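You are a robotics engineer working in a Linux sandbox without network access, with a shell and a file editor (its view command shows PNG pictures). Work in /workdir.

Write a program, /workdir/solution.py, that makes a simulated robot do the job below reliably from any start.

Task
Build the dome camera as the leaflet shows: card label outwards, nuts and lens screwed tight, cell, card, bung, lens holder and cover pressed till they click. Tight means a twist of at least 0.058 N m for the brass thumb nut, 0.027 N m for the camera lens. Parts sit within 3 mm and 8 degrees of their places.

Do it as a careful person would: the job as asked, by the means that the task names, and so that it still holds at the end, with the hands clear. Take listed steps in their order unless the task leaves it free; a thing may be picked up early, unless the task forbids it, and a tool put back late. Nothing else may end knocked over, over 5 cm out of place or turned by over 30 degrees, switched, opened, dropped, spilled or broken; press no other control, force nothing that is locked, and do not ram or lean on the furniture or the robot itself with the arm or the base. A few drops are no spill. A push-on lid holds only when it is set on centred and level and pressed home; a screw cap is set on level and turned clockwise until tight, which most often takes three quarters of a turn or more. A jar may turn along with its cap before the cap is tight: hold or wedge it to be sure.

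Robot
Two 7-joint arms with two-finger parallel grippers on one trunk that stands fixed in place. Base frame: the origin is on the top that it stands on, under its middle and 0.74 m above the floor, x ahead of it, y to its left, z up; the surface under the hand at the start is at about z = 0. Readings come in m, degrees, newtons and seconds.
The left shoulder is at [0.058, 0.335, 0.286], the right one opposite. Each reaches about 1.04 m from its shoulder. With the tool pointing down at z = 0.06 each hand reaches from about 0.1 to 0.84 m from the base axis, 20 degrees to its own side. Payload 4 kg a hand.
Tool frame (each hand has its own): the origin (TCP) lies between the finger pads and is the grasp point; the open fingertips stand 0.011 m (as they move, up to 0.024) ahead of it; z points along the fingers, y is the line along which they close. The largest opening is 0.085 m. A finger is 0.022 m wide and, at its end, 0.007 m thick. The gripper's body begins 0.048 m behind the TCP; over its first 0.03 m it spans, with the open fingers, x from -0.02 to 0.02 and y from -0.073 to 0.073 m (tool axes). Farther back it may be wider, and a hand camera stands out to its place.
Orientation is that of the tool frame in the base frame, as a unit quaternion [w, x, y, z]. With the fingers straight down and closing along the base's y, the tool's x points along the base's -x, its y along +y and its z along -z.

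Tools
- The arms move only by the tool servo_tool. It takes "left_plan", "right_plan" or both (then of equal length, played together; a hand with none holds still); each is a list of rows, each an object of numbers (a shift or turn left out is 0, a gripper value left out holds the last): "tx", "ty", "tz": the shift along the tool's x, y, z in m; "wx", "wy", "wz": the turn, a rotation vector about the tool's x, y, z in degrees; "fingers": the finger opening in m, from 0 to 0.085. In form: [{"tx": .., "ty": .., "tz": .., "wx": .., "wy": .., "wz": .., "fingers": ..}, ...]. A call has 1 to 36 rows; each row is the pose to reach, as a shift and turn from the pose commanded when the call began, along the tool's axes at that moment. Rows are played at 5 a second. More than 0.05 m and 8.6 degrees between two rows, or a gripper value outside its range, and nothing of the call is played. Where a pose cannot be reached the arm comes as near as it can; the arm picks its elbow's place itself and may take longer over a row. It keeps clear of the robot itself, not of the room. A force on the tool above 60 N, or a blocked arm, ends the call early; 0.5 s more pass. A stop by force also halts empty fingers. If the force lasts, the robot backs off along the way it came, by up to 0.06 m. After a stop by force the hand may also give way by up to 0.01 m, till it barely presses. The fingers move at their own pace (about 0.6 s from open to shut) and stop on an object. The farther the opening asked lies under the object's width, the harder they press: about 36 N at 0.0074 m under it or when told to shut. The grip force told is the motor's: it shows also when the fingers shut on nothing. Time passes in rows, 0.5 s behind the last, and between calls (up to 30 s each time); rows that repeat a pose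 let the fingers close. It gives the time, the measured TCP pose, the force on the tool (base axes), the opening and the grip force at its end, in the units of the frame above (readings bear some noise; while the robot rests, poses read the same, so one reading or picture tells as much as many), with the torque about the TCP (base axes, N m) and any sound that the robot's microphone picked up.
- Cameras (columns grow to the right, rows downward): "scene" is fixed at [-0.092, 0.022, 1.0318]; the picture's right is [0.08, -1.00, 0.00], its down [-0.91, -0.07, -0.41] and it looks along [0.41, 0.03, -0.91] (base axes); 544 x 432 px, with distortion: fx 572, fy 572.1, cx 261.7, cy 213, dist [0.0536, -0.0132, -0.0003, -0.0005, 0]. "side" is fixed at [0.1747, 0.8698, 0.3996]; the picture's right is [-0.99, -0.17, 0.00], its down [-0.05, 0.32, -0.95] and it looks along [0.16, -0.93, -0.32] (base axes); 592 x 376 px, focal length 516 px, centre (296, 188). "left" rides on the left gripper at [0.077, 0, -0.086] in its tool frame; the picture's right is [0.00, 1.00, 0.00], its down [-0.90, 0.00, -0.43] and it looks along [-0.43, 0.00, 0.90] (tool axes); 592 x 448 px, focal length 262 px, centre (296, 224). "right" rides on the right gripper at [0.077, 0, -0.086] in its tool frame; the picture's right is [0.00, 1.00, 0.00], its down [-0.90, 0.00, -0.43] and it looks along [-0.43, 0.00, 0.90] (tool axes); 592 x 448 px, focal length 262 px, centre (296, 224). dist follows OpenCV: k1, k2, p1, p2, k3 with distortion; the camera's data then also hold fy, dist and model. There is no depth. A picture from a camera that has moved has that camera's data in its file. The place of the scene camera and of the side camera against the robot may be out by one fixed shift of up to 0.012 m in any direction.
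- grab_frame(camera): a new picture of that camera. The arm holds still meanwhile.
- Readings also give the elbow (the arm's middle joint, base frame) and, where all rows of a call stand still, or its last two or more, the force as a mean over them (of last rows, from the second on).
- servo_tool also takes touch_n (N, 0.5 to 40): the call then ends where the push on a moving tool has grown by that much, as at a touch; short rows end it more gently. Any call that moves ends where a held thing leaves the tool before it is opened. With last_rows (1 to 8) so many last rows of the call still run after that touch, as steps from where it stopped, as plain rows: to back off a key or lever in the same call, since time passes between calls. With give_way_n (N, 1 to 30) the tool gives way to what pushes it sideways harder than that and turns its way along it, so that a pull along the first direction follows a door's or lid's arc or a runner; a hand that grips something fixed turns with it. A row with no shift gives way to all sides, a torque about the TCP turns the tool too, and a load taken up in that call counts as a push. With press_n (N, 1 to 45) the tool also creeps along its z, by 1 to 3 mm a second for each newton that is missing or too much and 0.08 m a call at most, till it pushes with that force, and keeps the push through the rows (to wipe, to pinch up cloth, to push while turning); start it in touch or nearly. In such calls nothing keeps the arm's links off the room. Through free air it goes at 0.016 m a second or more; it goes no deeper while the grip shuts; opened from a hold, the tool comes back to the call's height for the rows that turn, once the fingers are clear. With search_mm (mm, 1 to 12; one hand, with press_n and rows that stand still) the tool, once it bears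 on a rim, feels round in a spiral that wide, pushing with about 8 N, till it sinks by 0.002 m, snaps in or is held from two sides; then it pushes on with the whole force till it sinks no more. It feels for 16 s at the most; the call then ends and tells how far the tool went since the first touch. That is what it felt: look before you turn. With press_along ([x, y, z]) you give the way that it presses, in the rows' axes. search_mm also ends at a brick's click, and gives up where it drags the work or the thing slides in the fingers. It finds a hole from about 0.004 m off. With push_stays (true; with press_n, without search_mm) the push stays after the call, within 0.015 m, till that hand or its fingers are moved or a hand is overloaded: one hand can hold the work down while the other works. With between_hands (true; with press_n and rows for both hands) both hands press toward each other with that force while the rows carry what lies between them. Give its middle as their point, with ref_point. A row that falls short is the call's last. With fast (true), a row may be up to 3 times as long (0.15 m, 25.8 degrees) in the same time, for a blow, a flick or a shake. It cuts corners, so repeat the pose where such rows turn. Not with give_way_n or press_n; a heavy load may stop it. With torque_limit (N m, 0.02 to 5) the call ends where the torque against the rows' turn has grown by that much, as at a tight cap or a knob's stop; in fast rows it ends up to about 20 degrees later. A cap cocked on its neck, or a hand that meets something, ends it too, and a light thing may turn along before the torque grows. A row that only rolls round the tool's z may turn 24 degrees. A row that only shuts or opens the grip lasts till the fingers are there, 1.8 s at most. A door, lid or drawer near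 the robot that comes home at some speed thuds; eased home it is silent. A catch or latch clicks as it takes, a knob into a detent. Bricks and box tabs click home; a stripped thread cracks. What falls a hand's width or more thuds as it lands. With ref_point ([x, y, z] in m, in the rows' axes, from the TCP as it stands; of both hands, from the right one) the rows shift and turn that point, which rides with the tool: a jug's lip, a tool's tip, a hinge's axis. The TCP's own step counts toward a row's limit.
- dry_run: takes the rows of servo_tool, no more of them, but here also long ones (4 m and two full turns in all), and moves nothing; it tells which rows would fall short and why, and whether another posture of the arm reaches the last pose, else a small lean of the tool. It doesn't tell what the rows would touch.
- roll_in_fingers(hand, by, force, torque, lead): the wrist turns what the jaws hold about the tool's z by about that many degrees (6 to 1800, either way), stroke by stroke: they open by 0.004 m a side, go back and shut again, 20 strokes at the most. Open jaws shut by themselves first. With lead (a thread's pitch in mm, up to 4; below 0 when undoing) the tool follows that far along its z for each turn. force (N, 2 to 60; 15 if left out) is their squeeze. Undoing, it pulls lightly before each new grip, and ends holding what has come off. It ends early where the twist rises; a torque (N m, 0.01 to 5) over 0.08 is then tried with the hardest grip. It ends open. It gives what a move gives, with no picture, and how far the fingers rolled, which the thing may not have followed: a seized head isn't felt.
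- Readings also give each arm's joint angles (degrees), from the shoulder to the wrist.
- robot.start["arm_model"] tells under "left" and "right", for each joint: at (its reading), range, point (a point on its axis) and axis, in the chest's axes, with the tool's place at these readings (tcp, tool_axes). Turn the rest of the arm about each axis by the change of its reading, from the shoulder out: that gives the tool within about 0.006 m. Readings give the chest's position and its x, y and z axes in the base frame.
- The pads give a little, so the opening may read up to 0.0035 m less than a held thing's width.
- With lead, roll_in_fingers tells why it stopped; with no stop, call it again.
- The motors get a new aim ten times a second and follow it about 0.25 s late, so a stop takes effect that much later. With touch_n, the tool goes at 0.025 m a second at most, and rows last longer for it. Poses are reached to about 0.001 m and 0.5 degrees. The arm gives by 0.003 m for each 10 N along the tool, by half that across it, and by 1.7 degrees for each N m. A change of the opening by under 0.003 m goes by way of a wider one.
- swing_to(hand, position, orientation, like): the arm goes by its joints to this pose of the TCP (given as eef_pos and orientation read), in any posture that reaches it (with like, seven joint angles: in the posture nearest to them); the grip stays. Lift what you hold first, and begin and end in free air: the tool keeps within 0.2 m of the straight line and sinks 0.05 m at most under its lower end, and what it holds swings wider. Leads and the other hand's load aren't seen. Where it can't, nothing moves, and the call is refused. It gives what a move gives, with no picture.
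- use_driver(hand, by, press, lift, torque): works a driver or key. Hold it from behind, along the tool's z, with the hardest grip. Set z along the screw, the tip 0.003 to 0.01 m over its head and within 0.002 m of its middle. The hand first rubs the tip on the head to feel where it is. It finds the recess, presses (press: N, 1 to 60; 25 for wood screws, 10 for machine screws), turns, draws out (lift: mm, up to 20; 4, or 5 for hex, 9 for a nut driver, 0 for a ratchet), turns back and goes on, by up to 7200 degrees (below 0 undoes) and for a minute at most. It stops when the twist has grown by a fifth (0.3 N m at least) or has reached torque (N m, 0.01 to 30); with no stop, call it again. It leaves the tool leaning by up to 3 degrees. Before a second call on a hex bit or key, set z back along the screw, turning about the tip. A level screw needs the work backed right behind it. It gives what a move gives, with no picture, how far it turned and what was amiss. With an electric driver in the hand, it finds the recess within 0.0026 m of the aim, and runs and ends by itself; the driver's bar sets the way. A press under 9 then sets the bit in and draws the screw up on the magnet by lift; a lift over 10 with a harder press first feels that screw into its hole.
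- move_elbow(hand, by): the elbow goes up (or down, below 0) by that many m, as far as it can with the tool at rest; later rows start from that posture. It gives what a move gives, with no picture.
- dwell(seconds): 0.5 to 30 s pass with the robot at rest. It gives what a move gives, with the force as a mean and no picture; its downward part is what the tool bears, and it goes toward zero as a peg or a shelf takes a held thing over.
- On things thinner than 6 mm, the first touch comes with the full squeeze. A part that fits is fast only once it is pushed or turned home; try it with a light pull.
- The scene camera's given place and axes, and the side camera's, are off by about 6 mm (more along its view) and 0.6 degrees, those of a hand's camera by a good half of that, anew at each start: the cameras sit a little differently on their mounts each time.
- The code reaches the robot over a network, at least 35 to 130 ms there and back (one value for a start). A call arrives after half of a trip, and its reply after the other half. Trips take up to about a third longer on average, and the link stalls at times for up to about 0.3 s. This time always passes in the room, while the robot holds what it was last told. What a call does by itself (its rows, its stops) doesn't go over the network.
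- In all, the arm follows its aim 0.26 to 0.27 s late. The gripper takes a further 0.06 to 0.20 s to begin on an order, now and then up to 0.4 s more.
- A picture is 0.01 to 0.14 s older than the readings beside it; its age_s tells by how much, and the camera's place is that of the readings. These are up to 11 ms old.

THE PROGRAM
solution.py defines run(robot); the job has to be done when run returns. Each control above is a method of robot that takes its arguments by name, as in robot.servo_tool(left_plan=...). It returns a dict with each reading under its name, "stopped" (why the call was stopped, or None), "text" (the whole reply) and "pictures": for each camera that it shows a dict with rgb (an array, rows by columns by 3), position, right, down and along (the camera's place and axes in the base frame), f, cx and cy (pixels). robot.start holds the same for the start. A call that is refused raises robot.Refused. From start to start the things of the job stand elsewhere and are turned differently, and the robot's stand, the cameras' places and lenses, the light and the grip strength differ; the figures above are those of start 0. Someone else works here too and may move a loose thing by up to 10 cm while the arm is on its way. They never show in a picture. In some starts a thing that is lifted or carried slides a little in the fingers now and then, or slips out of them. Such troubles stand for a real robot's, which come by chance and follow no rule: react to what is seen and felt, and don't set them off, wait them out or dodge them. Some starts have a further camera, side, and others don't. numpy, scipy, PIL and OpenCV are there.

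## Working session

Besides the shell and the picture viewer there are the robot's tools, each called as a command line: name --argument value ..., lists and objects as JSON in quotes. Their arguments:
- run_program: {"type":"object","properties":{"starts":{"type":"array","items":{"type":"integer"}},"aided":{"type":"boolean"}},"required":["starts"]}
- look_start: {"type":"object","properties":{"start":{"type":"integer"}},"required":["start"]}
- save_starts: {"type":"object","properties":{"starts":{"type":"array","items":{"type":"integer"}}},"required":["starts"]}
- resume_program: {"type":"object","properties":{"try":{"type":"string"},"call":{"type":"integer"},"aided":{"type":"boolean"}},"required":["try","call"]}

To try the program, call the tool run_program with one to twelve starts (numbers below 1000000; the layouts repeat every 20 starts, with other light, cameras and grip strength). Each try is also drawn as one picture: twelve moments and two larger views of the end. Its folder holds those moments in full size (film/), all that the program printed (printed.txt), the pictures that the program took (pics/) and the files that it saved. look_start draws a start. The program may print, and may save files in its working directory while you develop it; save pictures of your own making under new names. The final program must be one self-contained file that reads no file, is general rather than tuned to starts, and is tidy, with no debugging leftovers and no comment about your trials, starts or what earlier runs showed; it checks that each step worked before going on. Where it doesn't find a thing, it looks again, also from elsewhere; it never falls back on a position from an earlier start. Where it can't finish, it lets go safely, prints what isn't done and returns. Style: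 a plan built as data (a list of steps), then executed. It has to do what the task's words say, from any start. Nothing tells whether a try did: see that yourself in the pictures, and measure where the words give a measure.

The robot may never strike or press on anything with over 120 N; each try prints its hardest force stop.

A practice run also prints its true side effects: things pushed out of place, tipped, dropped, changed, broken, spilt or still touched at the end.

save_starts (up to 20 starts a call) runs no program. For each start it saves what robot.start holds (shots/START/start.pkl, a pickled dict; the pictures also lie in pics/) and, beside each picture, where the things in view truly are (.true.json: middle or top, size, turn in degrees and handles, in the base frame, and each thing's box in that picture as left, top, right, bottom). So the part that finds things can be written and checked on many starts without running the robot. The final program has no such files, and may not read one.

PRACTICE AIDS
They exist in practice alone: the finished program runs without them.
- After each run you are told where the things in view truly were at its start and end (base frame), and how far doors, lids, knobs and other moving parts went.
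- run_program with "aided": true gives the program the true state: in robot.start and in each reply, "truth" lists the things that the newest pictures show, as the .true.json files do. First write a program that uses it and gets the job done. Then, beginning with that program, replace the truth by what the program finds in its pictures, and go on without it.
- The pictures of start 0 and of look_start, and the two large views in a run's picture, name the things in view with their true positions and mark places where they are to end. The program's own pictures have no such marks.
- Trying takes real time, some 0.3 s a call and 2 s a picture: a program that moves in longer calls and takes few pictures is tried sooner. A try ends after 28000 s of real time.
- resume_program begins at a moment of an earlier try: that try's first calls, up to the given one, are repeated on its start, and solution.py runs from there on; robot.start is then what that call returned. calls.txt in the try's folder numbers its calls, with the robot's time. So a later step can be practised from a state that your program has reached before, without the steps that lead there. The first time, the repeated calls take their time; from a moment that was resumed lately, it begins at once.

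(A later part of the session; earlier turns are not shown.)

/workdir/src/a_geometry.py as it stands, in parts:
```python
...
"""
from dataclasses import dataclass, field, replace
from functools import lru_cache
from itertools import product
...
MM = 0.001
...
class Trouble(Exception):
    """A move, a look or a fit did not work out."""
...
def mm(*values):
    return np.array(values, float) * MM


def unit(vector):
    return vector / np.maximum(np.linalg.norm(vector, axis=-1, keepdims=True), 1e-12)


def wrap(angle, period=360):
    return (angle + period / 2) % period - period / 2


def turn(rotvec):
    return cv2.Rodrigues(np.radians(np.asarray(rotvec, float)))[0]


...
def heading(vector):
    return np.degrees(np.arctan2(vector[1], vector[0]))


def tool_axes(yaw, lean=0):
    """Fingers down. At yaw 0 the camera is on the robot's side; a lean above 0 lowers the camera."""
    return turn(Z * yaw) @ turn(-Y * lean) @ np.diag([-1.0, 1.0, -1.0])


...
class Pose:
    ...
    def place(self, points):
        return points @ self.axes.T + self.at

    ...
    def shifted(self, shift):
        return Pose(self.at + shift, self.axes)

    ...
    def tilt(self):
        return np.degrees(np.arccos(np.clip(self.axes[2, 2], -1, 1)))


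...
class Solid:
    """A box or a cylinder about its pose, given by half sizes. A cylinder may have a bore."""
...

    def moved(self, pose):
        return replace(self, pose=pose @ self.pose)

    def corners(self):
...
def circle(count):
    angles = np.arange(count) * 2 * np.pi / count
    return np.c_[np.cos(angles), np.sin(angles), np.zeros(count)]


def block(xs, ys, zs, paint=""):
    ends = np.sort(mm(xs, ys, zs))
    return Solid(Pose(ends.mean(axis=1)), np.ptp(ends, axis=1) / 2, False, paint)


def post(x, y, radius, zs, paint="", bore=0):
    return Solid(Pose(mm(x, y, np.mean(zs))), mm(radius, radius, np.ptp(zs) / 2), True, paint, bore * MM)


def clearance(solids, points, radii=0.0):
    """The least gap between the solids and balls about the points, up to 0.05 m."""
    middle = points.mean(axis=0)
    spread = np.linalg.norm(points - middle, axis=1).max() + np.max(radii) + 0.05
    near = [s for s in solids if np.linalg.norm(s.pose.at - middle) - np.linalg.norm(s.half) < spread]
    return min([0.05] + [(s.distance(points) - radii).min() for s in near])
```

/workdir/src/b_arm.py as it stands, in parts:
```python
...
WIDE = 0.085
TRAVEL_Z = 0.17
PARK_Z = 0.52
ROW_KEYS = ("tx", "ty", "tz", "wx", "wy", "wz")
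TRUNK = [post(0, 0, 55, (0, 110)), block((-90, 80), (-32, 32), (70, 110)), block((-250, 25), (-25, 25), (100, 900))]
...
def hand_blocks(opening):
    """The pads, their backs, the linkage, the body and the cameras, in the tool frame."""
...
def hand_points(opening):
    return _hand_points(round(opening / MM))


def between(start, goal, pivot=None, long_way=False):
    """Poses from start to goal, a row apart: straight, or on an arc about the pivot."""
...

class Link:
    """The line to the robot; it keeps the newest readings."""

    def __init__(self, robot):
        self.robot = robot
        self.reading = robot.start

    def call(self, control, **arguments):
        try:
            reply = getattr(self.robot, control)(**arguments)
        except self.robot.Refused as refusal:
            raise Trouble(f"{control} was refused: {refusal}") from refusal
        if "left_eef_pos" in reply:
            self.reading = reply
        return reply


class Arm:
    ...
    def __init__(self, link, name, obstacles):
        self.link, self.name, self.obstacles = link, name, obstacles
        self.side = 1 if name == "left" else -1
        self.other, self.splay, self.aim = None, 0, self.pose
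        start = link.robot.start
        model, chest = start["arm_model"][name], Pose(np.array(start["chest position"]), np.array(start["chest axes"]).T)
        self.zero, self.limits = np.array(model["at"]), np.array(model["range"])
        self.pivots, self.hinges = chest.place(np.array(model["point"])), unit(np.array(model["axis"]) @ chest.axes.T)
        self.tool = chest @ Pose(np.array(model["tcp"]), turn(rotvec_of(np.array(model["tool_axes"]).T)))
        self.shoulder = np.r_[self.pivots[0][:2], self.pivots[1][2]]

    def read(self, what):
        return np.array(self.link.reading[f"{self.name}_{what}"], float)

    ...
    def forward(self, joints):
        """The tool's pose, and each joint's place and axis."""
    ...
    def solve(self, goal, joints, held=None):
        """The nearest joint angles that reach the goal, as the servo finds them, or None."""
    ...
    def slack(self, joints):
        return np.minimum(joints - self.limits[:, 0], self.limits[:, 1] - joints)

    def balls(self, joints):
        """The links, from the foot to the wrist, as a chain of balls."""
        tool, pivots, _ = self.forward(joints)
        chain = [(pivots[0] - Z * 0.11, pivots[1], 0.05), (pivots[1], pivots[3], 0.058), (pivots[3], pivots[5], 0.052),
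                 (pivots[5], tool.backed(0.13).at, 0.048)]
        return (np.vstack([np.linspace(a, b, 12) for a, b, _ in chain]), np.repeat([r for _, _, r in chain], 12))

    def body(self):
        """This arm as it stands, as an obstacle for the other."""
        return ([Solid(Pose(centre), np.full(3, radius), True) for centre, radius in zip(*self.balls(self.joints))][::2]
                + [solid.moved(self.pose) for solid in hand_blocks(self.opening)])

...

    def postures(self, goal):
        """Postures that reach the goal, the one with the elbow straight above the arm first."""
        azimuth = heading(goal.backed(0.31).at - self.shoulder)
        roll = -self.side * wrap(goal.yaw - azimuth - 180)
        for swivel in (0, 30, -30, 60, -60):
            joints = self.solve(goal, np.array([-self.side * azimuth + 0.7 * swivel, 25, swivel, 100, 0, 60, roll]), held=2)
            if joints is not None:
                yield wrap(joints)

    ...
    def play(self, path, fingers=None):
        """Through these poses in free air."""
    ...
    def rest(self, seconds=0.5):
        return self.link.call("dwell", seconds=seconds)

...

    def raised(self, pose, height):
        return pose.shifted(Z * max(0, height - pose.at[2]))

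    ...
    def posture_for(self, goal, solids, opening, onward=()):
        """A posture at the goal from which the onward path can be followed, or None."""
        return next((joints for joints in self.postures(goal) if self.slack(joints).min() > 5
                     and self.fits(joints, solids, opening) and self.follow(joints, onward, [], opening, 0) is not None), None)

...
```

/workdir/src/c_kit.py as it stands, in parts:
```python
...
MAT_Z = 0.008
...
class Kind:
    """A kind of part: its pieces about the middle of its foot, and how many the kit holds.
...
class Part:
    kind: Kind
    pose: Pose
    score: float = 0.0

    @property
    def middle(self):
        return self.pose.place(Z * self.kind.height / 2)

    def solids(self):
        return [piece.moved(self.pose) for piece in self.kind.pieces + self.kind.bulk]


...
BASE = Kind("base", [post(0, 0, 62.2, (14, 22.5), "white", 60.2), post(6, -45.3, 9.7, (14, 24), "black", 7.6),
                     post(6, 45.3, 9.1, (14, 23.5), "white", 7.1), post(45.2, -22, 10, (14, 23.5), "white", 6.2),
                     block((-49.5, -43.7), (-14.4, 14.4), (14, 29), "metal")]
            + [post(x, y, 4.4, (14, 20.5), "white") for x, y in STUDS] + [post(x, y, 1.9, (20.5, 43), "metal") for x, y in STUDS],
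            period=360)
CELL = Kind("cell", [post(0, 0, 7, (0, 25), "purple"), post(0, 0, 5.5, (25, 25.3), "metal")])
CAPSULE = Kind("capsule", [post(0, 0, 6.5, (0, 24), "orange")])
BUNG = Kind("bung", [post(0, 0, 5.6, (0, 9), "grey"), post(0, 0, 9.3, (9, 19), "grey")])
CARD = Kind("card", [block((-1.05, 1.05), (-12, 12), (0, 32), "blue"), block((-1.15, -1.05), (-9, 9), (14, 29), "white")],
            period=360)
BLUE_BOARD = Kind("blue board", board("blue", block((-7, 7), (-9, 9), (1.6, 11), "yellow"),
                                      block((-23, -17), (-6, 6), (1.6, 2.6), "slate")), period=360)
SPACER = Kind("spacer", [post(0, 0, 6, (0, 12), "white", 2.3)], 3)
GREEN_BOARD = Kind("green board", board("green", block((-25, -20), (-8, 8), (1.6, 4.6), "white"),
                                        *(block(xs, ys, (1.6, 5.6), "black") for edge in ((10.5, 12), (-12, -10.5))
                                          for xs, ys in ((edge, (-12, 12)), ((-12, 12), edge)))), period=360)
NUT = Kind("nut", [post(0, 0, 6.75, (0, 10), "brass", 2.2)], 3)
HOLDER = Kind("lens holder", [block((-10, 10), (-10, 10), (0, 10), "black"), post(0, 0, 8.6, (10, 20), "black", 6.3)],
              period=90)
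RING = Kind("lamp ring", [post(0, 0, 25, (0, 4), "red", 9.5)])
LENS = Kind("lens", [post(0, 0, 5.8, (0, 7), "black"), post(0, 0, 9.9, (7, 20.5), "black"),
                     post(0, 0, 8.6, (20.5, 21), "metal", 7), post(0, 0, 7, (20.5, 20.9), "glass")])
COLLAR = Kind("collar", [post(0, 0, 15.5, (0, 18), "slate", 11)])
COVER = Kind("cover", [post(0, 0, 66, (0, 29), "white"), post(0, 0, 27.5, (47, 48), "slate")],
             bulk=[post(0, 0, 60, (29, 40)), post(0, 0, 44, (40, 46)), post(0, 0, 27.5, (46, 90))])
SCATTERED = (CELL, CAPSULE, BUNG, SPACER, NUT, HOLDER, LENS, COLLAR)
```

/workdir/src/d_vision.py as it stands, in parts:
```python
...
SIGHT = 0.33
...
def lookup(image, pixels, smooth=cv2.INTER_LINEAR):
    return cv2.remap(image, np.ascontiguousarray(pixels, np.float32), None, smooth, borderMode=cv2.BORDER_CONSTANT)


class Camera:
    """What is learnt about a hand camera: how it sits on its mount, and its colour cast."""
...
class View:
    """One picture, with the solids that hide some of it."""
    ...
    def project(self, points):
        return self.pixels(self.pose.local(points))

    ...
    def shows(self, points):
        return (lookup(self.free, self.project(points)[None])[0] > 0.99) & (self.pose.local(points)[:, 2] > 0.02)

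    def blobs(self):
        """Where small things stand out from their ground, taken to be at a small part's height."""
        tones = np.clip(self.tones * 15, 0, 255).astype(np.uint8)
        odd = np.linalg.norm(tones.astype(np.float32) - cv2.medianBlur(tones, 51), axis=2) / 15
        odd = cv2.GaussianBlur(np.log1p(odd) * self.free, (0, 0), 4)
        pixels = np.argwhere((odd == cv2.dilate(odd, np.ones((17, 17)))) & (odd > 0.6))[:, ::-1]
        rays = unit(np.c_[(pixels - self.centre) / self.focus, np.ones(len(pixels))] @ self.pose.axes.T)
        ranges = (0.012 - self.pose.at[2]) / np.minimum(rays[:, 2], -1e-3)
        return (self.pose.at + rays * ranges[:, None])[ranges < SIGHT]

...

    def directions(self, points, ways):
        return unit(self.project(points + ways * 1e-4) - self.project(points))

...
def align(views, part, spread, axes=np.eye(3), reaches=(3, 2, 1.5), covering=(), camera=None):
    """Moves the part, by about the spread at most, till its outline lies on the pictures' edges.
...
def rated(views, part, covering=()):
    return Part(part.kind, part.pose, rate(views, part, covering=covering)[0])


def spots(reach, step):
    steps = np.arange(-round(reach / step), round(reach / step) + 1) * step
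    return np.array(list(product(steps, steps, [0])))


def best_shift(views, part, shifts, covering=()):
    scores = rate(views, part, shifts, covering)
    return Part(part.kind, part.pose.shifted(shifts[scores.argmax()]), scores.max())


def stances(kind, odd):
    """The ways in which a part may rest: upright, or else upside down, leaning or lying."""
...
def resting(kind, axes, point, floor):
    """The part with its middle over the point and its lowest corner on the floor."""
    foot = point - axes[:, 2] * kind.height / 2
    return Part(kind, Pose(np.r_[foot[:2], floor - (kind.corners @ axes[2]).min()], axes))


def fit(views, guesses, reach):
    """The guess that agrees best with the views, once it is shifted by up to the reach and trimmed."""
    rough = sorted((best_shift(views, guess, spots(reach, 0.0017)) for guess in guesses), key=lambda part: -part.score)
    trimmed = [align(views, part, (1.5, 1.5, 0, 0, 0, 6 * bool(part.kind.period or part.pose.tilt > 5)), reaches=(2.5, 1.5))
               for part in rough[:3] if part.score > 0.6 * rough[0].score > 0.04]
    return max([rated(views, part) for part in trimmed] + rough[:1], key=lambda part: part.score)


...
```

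```bash
cd /workdir && cp -r src src_old1 && python - <<'E'
p='src/a_geometry.py';s=open(p).read()
s=s.replace("from functools import lru_cache","from functools import cached_property, lru_cache")
s=s.replace('''    def moved(self, pose):
        return replace(self, pose=pose @ self.pose)
''','''    @cached_property
    def bounds(self):
        reach = np.abs(self.pose.axes) @ self.half
        return self.pose.at - reach, self.pose.at + reach

    def moved(self, pose):
        return replace(self, pose=pose @ self.pose)
''')
a=s.index('def clearance(')
s=s[:a]+'''def clearance(solids, points, radii=0.0, below=0.012):
    """The least gap, up to 0.012 m, between balls about the points and the solids that aren't that far below them all."""
    low = points.min(axis=0) - np.max(radii) - [0.012, 0.012, below]
    high = points.max(axis=0) + np.max(radii) + 0.012
    near = [solid for solid in solids if np.all(solid.bounds[0] < high) and np.all(solid.bounds[1] > low)]
    return min([0.012] + [(solid.distance(points) - radii).min() for solid in near])
'''
s=s.replace('''def tool_axes(yaw, lean=0):''','''def angle_between(first, second):
    return np.degrees(np.arccos(np.clip(unit(first) @ unit(second), -1, 1)))


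def flat_distance(first, second):
    return np.linalg.norm((first - second)[..., :2], axis=-1)


def tool_axes(yaw, lean=0):''')
s=s.replace("return np.degrees(np.arccos(np.clip(self.axes[2, 2], -1, 1)))","return angle_between(self.axes[:, 2], Z)")
open(p,'w').write(s)

p='src/b_arm.py';s=open(p).read()
s=s.replace('''TRAVEL_Z = 0.17
''','''EXITS = ((0.125, 0), (0.18, 0), (0.18, 0.08), (0.24, 0.16))
TABLE_MIDDLE = np.array([0.33, 0, 0])
''')
s=s.replace('''        self.other, self.splay, self.aim = None, 0, self.pose
''','''        self.other, self.splay, self.aim, self.load = None, 0, self.pose, None
''')
a=s.index('    def body(self):');b=s.index('    def postures(self, goal):')
s=s[:a]+'''    def body(self, joints=None):
        """This arm as an obstacle for the other."""
        joints = self.joints if joints is None else joints
        return ([Solid(Pose(centre), np.full(3, radius), True) for centre, radius in zip(*self.balls(joints))][::2]
                + [solid.moved(self.forward(joints)[0]) for solid in hand_blocks(WIDE)])

    def shape(self, opening):
        """Points on the hand and on what it holds, in the tool frame."""
        load = [self.load.pose.place(self.load.kind.corners)] if self.load else []
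        return np.vstack([hand_points(opening)[::3]] + load)

    def fits(self, joints, solids, shape, room=0.004):
        """Whether this posture is off the joints' stops and clear of the solids and of the arm's own foot."""
        if joints is None or self.slack(joints).min() < 2.5:
            return False
        centres, radii = self.balls(joints)
        foot = [post(*self.shoulder[:2] / MM, 52, (0, 340))]
        return (clearance(solids, centres[14:], radii[14:]) > room and clearance(foot, centres[36:], radii[36:]) > room
                and clearance(solids + foot, self.forward(joints)[0].place(shape)) > room)

    def follow(self, joints, path, solids=(), shape=np.zeros((1, 3))):
        """The posture in which the servo would end this path, or None if it would not get through."""
        for pose in path:
            joints = self.solve(pose, joints)
            if not self.fits(joints, list(solids), shape):
                return None
        return joints

'''+s[b:]
a=s.index('    def raised(self, pose, height):')
s=s[:a]+'''    def posture_for(self, goal, solids, shape, onward=()):
        """A posture at the goal from which the onward path can be followed, or None."""
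        return next((joints for joints in self.postures(goal) if self.slack(joints).min() > 5
                     and self.fits(joints, solids, shape) and self.follow(joints, onward) is not None), None)

    def servo_path(self, goal, solids, shape, onward):
        """A path up, across and down to the goal that leaves a good posture for going onward, or None."""
        pairs = sorted(product(enumerate(exits(self.aim)), enumerate(exits(goal))), key=lambda pair: pair[0][0] + pair[1][0])
        for ((rank, top), (other_rank, over)), long_way in product(pairs, (False, True)):
            if (rank == 0) == (other_rank == 0):
                path = leg(self.aim, top) + between(top, over, self.shoulder, long_way) + leg(over, goal)
                joints = self.follow(self.joints, path, solids, shape)
                if joints is not None and abs(joints[2]) < 75 and self.follow(joints, onward) is not None:
                    return path
        return None

    def swing_path(self, goal, solids, shape, onward):
        """A path up, the postures to swing through by the joints, and the last of these poses; or None."""
        parked = next(self.postures(self.parking(0)))
        for over, top in product(exits(goal)[1:], exits(self.aim)[1:]):
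            first = self.follow(self.joints, leg(self.aim, top), solids, shape)
            last = self.posture_for(over, solids, shape, leg(over, goal) + list(onward))
            if first is None or last is None or self.follow(last, leg(over, goal), solids, shape) is None:
                continue
            for stops in ([last], [np.r_[parked[:6], first[6]], last], [parked, last]):
                passed = [joints for a, b in zip([first] + stops, stops) for joints in np.linspace(a, b, 16)[1:]]
                if all(self.fits(joints, solids, shape) for joints in passed):
                    return leg(self.aim, top), stops
        return None

    def swing(self, joints):
        pose = self.forward(joints)[0]
        reply = self.link.call("swing_to", hand=self.name, position=pose.at.tolist(), like=joints.tolist(),
                               orientation=np.roll(Rotation.from_matrix(pose.axes).as_quat(), 1).tolist())
        self.rest()
        self.aim = self.pose
        if reply["stopped"]:
            raise Trouble(f"the {self.name} arm was stopped: {reply['stopped']}")

    def travel(self, goal, fingers=None, onward=()):
        """Goes to a pose in free air, over everything that stands on the table."""
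        solids, shape = self.obstacles() + self.other.body(), self.shape(max(fingers or 0, self.opening))
        path = self.servo_path(goal, solids, shape, onward)
        if path is None:
            way = self.swing_path(goal, solids, shape, onward)
            if way is None:
                raise Trouble(f"the {self.name} arm has no clear way to its goal")
            self.play(way[0], fingers)
            for joints in way[1]:
                self.swing(joints)
            path = between(self.aim, goal)
        self.play(path, fingers)

    def parking(self, roll):
        """A pose high up and out to the side, with the wrist rolled by that much."""
        azimuth = self.side * self.splay
        return Pose(self.shoulder * [1, 1, 0] + turn(Z * azimuth) @ [0.28, 0, PARK_Z], tool_axes(azimuth + 180 - self.side * roll))

    def parked_body(self):
        return self.body(next(self.postures(self.parking(0))))

    def park(self):
        """Goes out of the other arm's way."""
        goal = self.parking(np.clip(self.joints[6], -140, 140))
        if np.linalg.norm(self.pose.at - goal.at) > 0.03:
            self.travel(goal)
'''
s=s.replace('''class Link:''','''def leg(start, goal):
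    return between(start, goal) if np.linalg.norm(goal.at - start.at) > 0.002 else []


def exits(pose):
    """Poses to travel by above this one: ever higher, and ever nearer to the middle of the table."""
    inward = unit((TABLE_MIDDLE - pose.at) * [1, 1, 0])
    return [pose.shifted(Z * max(0, level - pose.at[2]) + inward * way) for level, way in EXITS]


class Link:''')
s=s.replace('''        self.reading = robot.start

''','''        self.reading, self.sounds = robot.start, []

''').replace('''            self.reading = reply
''','''            self.reading = reply
        self.sounds += str(reply.get("heard") or "").replace(",", " ").split()
''').replace("it keeps the newest readings.","it keeps the newest readings and the sounds heard.")
open(p,'w').write(s)

p='src/c_kit.py';s=open(p).read()
s=s.replace('''CAPSULE = Kind("capsule", [post(0, 0, 6.5, (0, 24), "orange")])''','''CAPSULE = Kind("capsule", [post(0, 0, 6.5, (0, 24), "orange")])''')
s=s.replace('''SCATTERED = (CELL, CAPSULE, BUNG, SPACER, NUT, HOLDER, LENS, COLLAR)''','''SCATTERED = (CELL, CAPSULE, BUNG, SPACER, NUT, HOLDER, LENS, COLLAR)
KIT = SCATTERED + (CARD, BLUE_BOARD, GREEN_BOARD, RING, COVER)''')
s=s.replace('''    score: float = 0.0

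    @property''','''    score: float = 0.0
    checked: bool = False

    @property''')
s=s.replace('''post(0, 0, 25, (0, 4), "red", 9.5)''','''post(0, 0, 25, (0, 5), "red", 9.5)''')
open(p,'w').write(s)

p='src/d_vision.py';s=open(p).read()
a=s.index('    def blobs(self):');b=s.index('    def directions(self')
s=s[:a]+'''    def blobs(self, scale, height):
        """Where things stand out from their ground, taken to be at that height. The scale is 1 for small parts."""
        tones = cv2.resize(np.clip(self.tones * 15, 0, 255).astype(np.uint8), None, fx=1 / scale, fy=1 / scale)
        odd = np.linalg.norm(tones.astype(np.float32) - cv2.medianBlur(tones, 51), axis=2) / 15
        odd = cv2.GaussianBlur(np.log1p(odd) * cv2.resize(self.free, odd.shape[::-1]), (0, 0), 4)
        pixels = np.argwhere((odd == cv2.dilate(odd, np.ones((17, 17)))) & (odd > 0.6))[:, ::-1] * scale
        rays = unit(np.c_[(pixels - self.centre) / self.focus, np.ones(len(pixels))] @ self.pose.axes.T)
        ranges = (height - self.pose.at[2]) / np.minimum(rays[:, 2], -1e-3)
        return (self.pose.at + rays * ranges[:, None])[ranges < SIGHT]

'''+s[b:]
s=s.replace('''        return (lookup(self.free, self.project(points)[None])[0] > 0.99) & (self.pose.local(points)[:, 2] > 0.02)''','''        local = self.pose.local(points)
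        return (lookup(self.free, self.pixels(local)[None])[0] > 0.99) & (np.linalg.norm(local, axis=1) < SIGHT)''')
open(p,'w').write(s)
E
cat > src/e_bench.py <<'E'


# ---------------------------------------------------------------- the work place

TABLE = block((-900, 900), (-900, 900), (-50, 0))
MAT = block((-115, 185), (-380, 380), (0, MAT_Z / MM))
WALLS = [block((-600, 600), (-900, -610), (0, 1500)), block((395, 900), (-900, 900), (0, 1500))]
LEAFLET = block((0, 100), (-222, 225), (0, 310)).moved(Pose(mm(206, 0, 5), turn(Y * 30)))
STANDS = ([post(0, 0, 66, (8, 14)), block((62, 84), (-20, 20), (8, 18)), post(8, -200, 10, (8, 20)), post(-65, 305, 10, (8, 20)),
           post(10, -135, 8, (8, 24)), block((-69, -61), (235, 265), (8, 20))]
          + [block((66, 78), (-10, 10), (8, 16)).moved(Pose(np.zeros(3), turn(Z * yaw))) for yaw in (45, 135, 225, 315)]
          + [block((-5, 35), (y - 20, y + 20), (8, 17)) for y in (165, 265)])
HOMES = {CARD: (-65, 250, 8.3), BLUE_BOARD: (15, 165, 17.3), GREEN_BOARD: (15, 265, 17.3), RING: (10, -135, 17.3)}
CAMERA_AT = mm(77, 0, -86)
CAMERA_AXES = np.array([[0, 1, 0], [-0.903, 0, -0.43], [-0.43, 0, 0.903]]).T


class Bench:
    """What is known of the work place. The kit's mat, its stands and the room are placed from the base as first seen."""

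    def __init__(self):
        self.mat = self.base = None
        self.loose, self.fitted, self.fixtures = [], [], []

    def set_base(self, pose):
        self.mat, self.base = Pose(pose.at), Pose(pose.at)
        self.fixtures = self.on_mat([TABLE, MAT, LEAFLET] + WALLS + STANDS)

    def on_mat(self, solids):
        return [solid.moved(self.mat) for solid in solids] if self.mat else []

    def built(self):
        """The base and the parts fitted to it, whose poses are kept in the base's frame."""
        pieces = BASE.pieces + [solid for part in self.fitted for solid in part.solids()]
        return [piece.moved(self.base) for piece in pieces] if self.base else []

    def assembly(self):
        pieces = [solid for part in self.fitted for solid in part.solids() if solid.paint]
        return Part(Kind("assembly", BASE.pieces + pieces), self.base)

    def everything(self, but=None):
        return TRUNK + self.fixtures + self.built() + [solid for part in self.loose if part is not but for solid in part.solids()]

    def floors(self, point):
        """The heights on which a small part near that point may rest, the one right under it first."""
        columns = point * [1, 1, 0] + np.r_[[np.zeros(3)], circle(4) * 0.007]
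        tops = [(solid.bounds[1][2], solid) for solid in self.fixtures + self.built() if min(solid.half[:2]) > 0.016]
        heights = [max(top for top, solid in tops + [(0, TABLE)]
                       if top < 0.05 and solid.distance((column + Z * (top - 1e-4))[None])[0] < 0) for column in columns]
        return list(dict.fromkeys(np.round(heights, 4)))

    def missing(self):
        kinds = [part.kind for part in self.loose + self.fitted]
        return [kind for kind in KIT if kinds.count(kind) < kind.count]

    def occupants(self, part):
        """The loose parts that are believed to be where this one is."""
        return [other for other in self.loose
                if np.linalg.norm(other.middle - part.middle) < 0.7 * (other.kind.radius + part.kind.radius)]

    def note(self, part):
        """Takes in a loose part. It ousts what was believed in its place, and a doubtful one too many of its kind."""
        self.loose = [other for other in self.loose if other not in self.occupants(part)] + [part]
        alike = sorted((other for other in self.loose if other.kind is part.kind and other is not part),
                       key=lambda other: (other.checked, other.score))
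        if alike and sum(other.kind is part.kind for other in self.loose + self.fitted) > part.kind.count:
            self.loose.remove(alike[0])


class Hand(Arm):
    """An arm with its camera."""

    def __init__(self, link, name, bench):
        super().__init__(link, name, bench.everything)
        self.bench, self.camera = bench, Camera()

    def look(self, covers=()):
        """A picture, in which what lies behind the robot itself, the leaflet and those covers is masked."""
        self.rest()
        picture = self.link.call("grab_frame", camera=self.name)["pictures"][self.name]
        hiding = [solid.moved(self.pose) for solid in hand_blocks(self.opening)[:9]] + self.body()[:14] + self.other.body()
        return View(dict(picture, position=self.pose.place(CAMERA_AT)), self.camera, hiding + TRUNK + list(covers))

    def can_reach(self, pose, opening, onward=(), but=None):
        """Whether the arm has a posture for the pose and the onward path while the other arm is parked."""
        solids = self.bench.everything(but) + self.other.parked_body()
        return self.posture_for(pose, solids, self.shape(opening), onward) is not None

    def effort(self, pose):
        """About how many seconds it takes this hand to get there."""
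        unparking = 8 * (self.other.pose.at[2] < PARK_Z - 0.05)
        roll = abs(wrap(pose.yaw - heading(pose.at - self.shoulder) - 180))
        return (unparking + np.linalg.norm(pose.at - self.aim.at) * 5 + abs(wrap(pose.yaw - self.aim.yaw)) / 40
                + max(0, roll - 120) / 10)

    def go(self, pose, fingers=None, onward=()):
        self.other.park()
        self.travel(pose, fingers, onward)


def aimed(point, distance, yaw, lean=0):
    """The tool pose that has the point in the middle of the hand's picture."""
    axes = tool_axes(yaw, lean)
    return Pose(point - axes @ (CAMERA_AXES[:, 2] * distance + CAMERA_AT), axes)


def in_frame(pose, points):
    """Which points a picture from that tool pose would show well."""
    local = (pose @ Pose(CAMERA_AT, CAMERA_AXES)).local(points)
    across, down = (local[:, :2] / np.maximum(local[:, 2:], 0.01)).T
    clear = (down < 0.1) | ((np.abs(across) < 0.25) & (down < 0.55))
    return (np.abs(across) < 1) & (down > -0.75) & clear & (np.linalg.norm(local, axis=1) < SIGHT - 0.03)
E
cat > src/f_find.py <<'E'


# ---------------------------------------------------------------- finding the parts

LIKELY, PLAIN, SURE = 0.15, 0.27, 0.45


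class Finder:
    """Looks for the base and the parts, and keeps the bench's knowledge of them true."""

    def __init__(self, hands, bench):
        self.hands, self.bench = hands, bench

    def find_base(self):
        views = []
        for x, y in ((0.33, 0.2), (0.42, 0.14), (0.28, 0.3)):
            for hand in sorted(self.hands, key=lambda hand: -hand.pose.at[1] * hand.side):
                hand.travel(Pose(np.array([x, y * hand.side, 0.27]), tool_axes(0)), WIDE)
                views.append(hand.look())
            base = find_base(views[-2:])
            if base.score > 0.12 and self.calibrate(base):
                return
        raise Trouble("the base is not to be seen")

    def calibrate(self, base):
        """Looks at the base from all round with each hand. That tells how the cameras sit, and the base's true place."""
        self.bench.set_base(base.pose)
        found = []
        for hand in self.hands:
            hand.splay = np.degrees(np.arcsin(np.clip((base.pose.at[1] * hand.side + 0.065) / 0.28, 0, 0.85)))
        for hand in self.hands:
            views = []
            for yaw, lean in ((0, 0), (60, 25), (90, -25), (180, 0), (135, 25)):
                with suppress(Trouble):
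                    hand.go(aimed(base.pose.at + Z * 0.02, 0.19, yaw * hand.side, lean))
                    views.append(hand.look())
            found.append(calibrate(views, hand.camera, base) if len(views) > 2 else Part(BASE, base.pose))
        self.bench.set_base(Pose(np.mean([part.pose.at for part in found], axis=0)))
        return min(part.score for part in found) > 0.35

    def follow_base(self, view, covering=()):
        """The base has some play in its nest, so it is fitted anew to each close picture of it."""
        assembly = best_shift([view], self.bench.assembly(), spots(0.003, 0.001), covering)
        assembly = rated([view], align([view], assembly, (1, 1, 0, 0, 0, 0.7), covering=covering), covering)
        if assembly.score > LIKELY:
            self.bench.base = assembly.pose

    def scout(self, centre, radius):
        """Pictures that together show the ground within the radius of the centre."""
        bench = self.bench
        cells = bench.mat.at + np.array(list(product(np.arange(-0.34, 0.28, 0.02), np.arange(-0.48, 0.49, 0.02), [0.012])))
        tall = bench.on_mat([LEAFLET]) + TRUNK + [post(*hand.shoulder[:2] / MM, 55, (0, 300)) for hand in self.hands]
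        cells = cells[(cells[:, 0] > 0) & (flat_distance(cells, centre) < radius)
                      & np.all([solid.distance(cells) > 0.01 for solid in tall], axis=0)]
        aims = bench.mat.at + np.array(list(product(np.arange(-0.25, 0.2, 0.07), np.arange(-0.4, 0.41, 0.08), [0.012])))
        twist = self.twist = getattr(self, "twist", -17) + 17
        poses = [aimed(aim, 0.24, yaw + twist) for aim in aims[flat_distance(aims, centre) < radius + 0.1]
                 for yaw in range(0, 360, 45)]
        options = list(product(self.hands, poses))
        framed = np.array([in_frame(pose, cells) for _, pose in options]).reshape(len(options), len(cells))
        wanted, views = np.ones(len(cells)), []
        while len(views) < 24 and len(cells) and (framed @ wanted).max() > min(2.5, 0.03 * len(cells)):
            gains = framed @ wanted / np.array([12 + hand.effort(pose) for hand, pose in options])
            for index in np.argsort(-gains)[:np.count_nonzero(gains > 0.3 * gains.max())]:
                (hand, pose), expected = options[index], framed[index].copy()
                framed[index] = False
                with suppress(Trouble):
                    if hand.can_reach(pose, WIDE):
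                        hand.go(pose, WIDE)
                        views.append(hand.look(bench.on_mat([LEAFLET])))
                        wanted *= np.where(self.bares(views[-1], cells), 0.01, np.where(expected, 0.5, 1))
                        break
        return views

    def bares(self, view, points):
        """Which points the picture shows, and not behind the cover."""
        covers = [solid for part in self.bench.loose if part.kind is COVER for solid in part.solids()]
        rays = np.linspace(points, view.pose.at, 24)[:12].reshape(-1, 3)
        hidden = np.any([(solid.distance(rays) < 0).reshape(12, -1) for solid in covers] + [np.zeros((12, len(points)))], axis=(0, 1))
        return view.shows(points) & ~hidden

    def guesses(self, views, kinds, odd):
        """The best fit of each kind to each thing that stands out in the pictures, the best first."""
        bench, found = self.bench, []
        known = [solid for part in bench.loose if part.checked or part.kind not in SCATTERED for solid in part.solids()]
        for kind in kinds:
            scale, height = (1, 0.012) if kind.radius < 0.02 else (3, MAT_Z + 0.7 * kind.height)
            points = []
            for point in np.vstack([view.blobs(scale, height) for view in views] + [np.empty((0, 3))]):
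                if all(flat_distance(point, other) > 0.008 for other in points) and clearance(known, point[None]) > 0.002:
                    points.append(point)
            for point in points:
                near = sorted((view for view in views if view.shows(point[None])[0]),
                              key=lambda view: np.linalg.norm(view.pose.at - point))[:2]
                if near:
                    floor = bench.floors(point)[0]
                    found.append(fit(near, [resting(kind, axes, point, floor) for axes in stances(kind, odd)], 0.014 + 0.1 * kind.radius))
        placed = [bench.base.place(part.middle) for part in bench.fitted if part.kind in kinds]
        return sorted((part for part in found if part.score > LIKELY
                       and all(np.linalg.norm(part.middle - middle) > 0.008 for middle in placed)), key=lambda part: -part.score)

    def search(self, around=None):
        """Looks till every part of the kit is accounted for: near that point first, then everywhere, then once more."""
        bench = self.bench
        for centre, radius in [(around, 0.125), (around, 0.19)] * (around is not None) + [(bench.mat.at, 1)] * 2:
            views, doubted = self.scout(centre, radius), []
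            for large, odd in ((True, False), (False, False), (False, True)):
                kinds = [kind for kind in bench.missing() if (kind.radius > 0.02) == large]
                for guess in self.guesses(views, kinds, odd):
                    rivals = bench.occupants(guess)
                    if guess.kind not in bench.missing() or any(rival.checked or rival.kind is guess.kind for rival in rivals):
                        continue
                    if guess.score > SURE and not (odd or rivals):
                        bench.note(guess)
                    elif guess.score > max([PLAIN * (not odd)] + [0.7 * rival.score for rival in rivals]):
                        tried = [other for other in doubted if other.kind is guess.kind]
                        if len(tried) < 6 and all(flat_distance(other.middle, guess.middle) > 0.015 for other in tried):
                            doubted.append(guess)
                            self.inspect(guess)
            if not bench.missing():
                return

    def close_views(self, part):
        """Two pictures of the part from different sides."""
        point, views = part.middle, []
        distances = np.array([0.16, 0.21, 0.27]) + part.kind.height * (part.kind is COVER)
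        options = [(hand, aimed(point, distance, yaw, lean), 4 * rank + abs(lean) / 8) for hand in self.hands
                   for rank, distance in enumerate(distances) for yaw in range(0, 360, 30) for lean in (0, 20, -25, -45)]
        solids = [solid for solid in self.bench.everything() if solid.distance(point[None])[0] > 0.002 and solid.bounds[1][2] > 0.03]
        solids = [solid for solid in solids if not any(np.allclose(solid.pose.at, own.pose.at) for own in part.solids())]

        def cost(option):
            hand, pose, penalty = option
            apart = min([90] + [angle_between(pose.place(CAMERA_AT) - point, view.pose.at - point) for view in views])
            return hand.effort(pose) + penalty + max(0, 35 - apart)

        for _ in range(2):
            options.sort(key=cost)
            while options:
                hand, pose, _ = options.pop(0)
                ray = np.linspace(point, pose.place(CAMERA_AT), 30)[3:]
                with suppress(Trouble):
                    if clearance(solids, ray, below=0) > 0.005 and hand.can_reach(pose, WIDE):
                        hand.go(pose, WIDE)
                        views.append(hand.look())
                        break
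        if not views:
            raise Trouble(f"no hand gets a look at the {part.kind.name}")
        return views

    def inspect(self, guess):
        """Takes a close look at a guess and notes what truly is there. Gives that part, or None."""
        bench, point = self.bench, guess.middle
        views = self.close_views(guess)
        bench.loose = [part for part in bench.loose if part not in bench.occupants(guess)]

        def best_of(kind, odd):
            poses = [resting(kind, axes, point, floor) for floor in bench.floors(point) for axes in stances(kind, odd)]
            return fit(views, poses + [guess] * (kind is guess.kind), 0.007)

        part = fit(views, [guess], 0.004) if guess.kind not in SCATTERED else guess
        if guess.kind in SCATTERED:
            part = max((best_of(kind, False) for kind in SCATTERED), key=lambda part: part.score)
            part = max([part] + [best_of(kind, True) for kind in {guess.kind, part.kind}], key=lambda part: part.score)
        elif part.score < PLAIN:
            part = max(best_of(guess.kind, False), best_of(guess.kind, True), key=lambda part: part.score)
        free = rated(views, align(views, part, (1.5, 1.5, 1.5, 6, 6, 3), reaches=(3, 2, 1.5)))
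        part = free if free.score > part.score + 0.03 and angle_between(free.pose.axes[:, 2], part.pose.axes[:, 2]) > 4 else part
        if part.score < (PLAIN if part.kind in SCATTERED else LIKELY):
            return None
        part.checked = True
        bench.note(part)
        return part

    def locate(self, kind):
        """A loose part of that kind, just seen from close by."""
        bench = self.bench
        for _ in range(6):
            parts = sorted((part for part in bench.loose if part.kind is kind), key=lambda part: (part.pose.tilt > 10, -part.score))
            if not parts:
                self.search()
                if not any(part.kind is kind for part in bench.loose):
                    break
                continue
            part = self.inspect(parts[0])
            if part and part.kind is kind:
                return part
            self.search(parts[0].middle)
        raise Trouble(f"the {kind.name} is not to be found")
E
sed -i 's/^from dataclasses import dataclass, field, replace/from contextlib import suppress\nfrom dataclasses import dataclass, field, replace/' src/a_geometry.py
```

```text
(no output)
```

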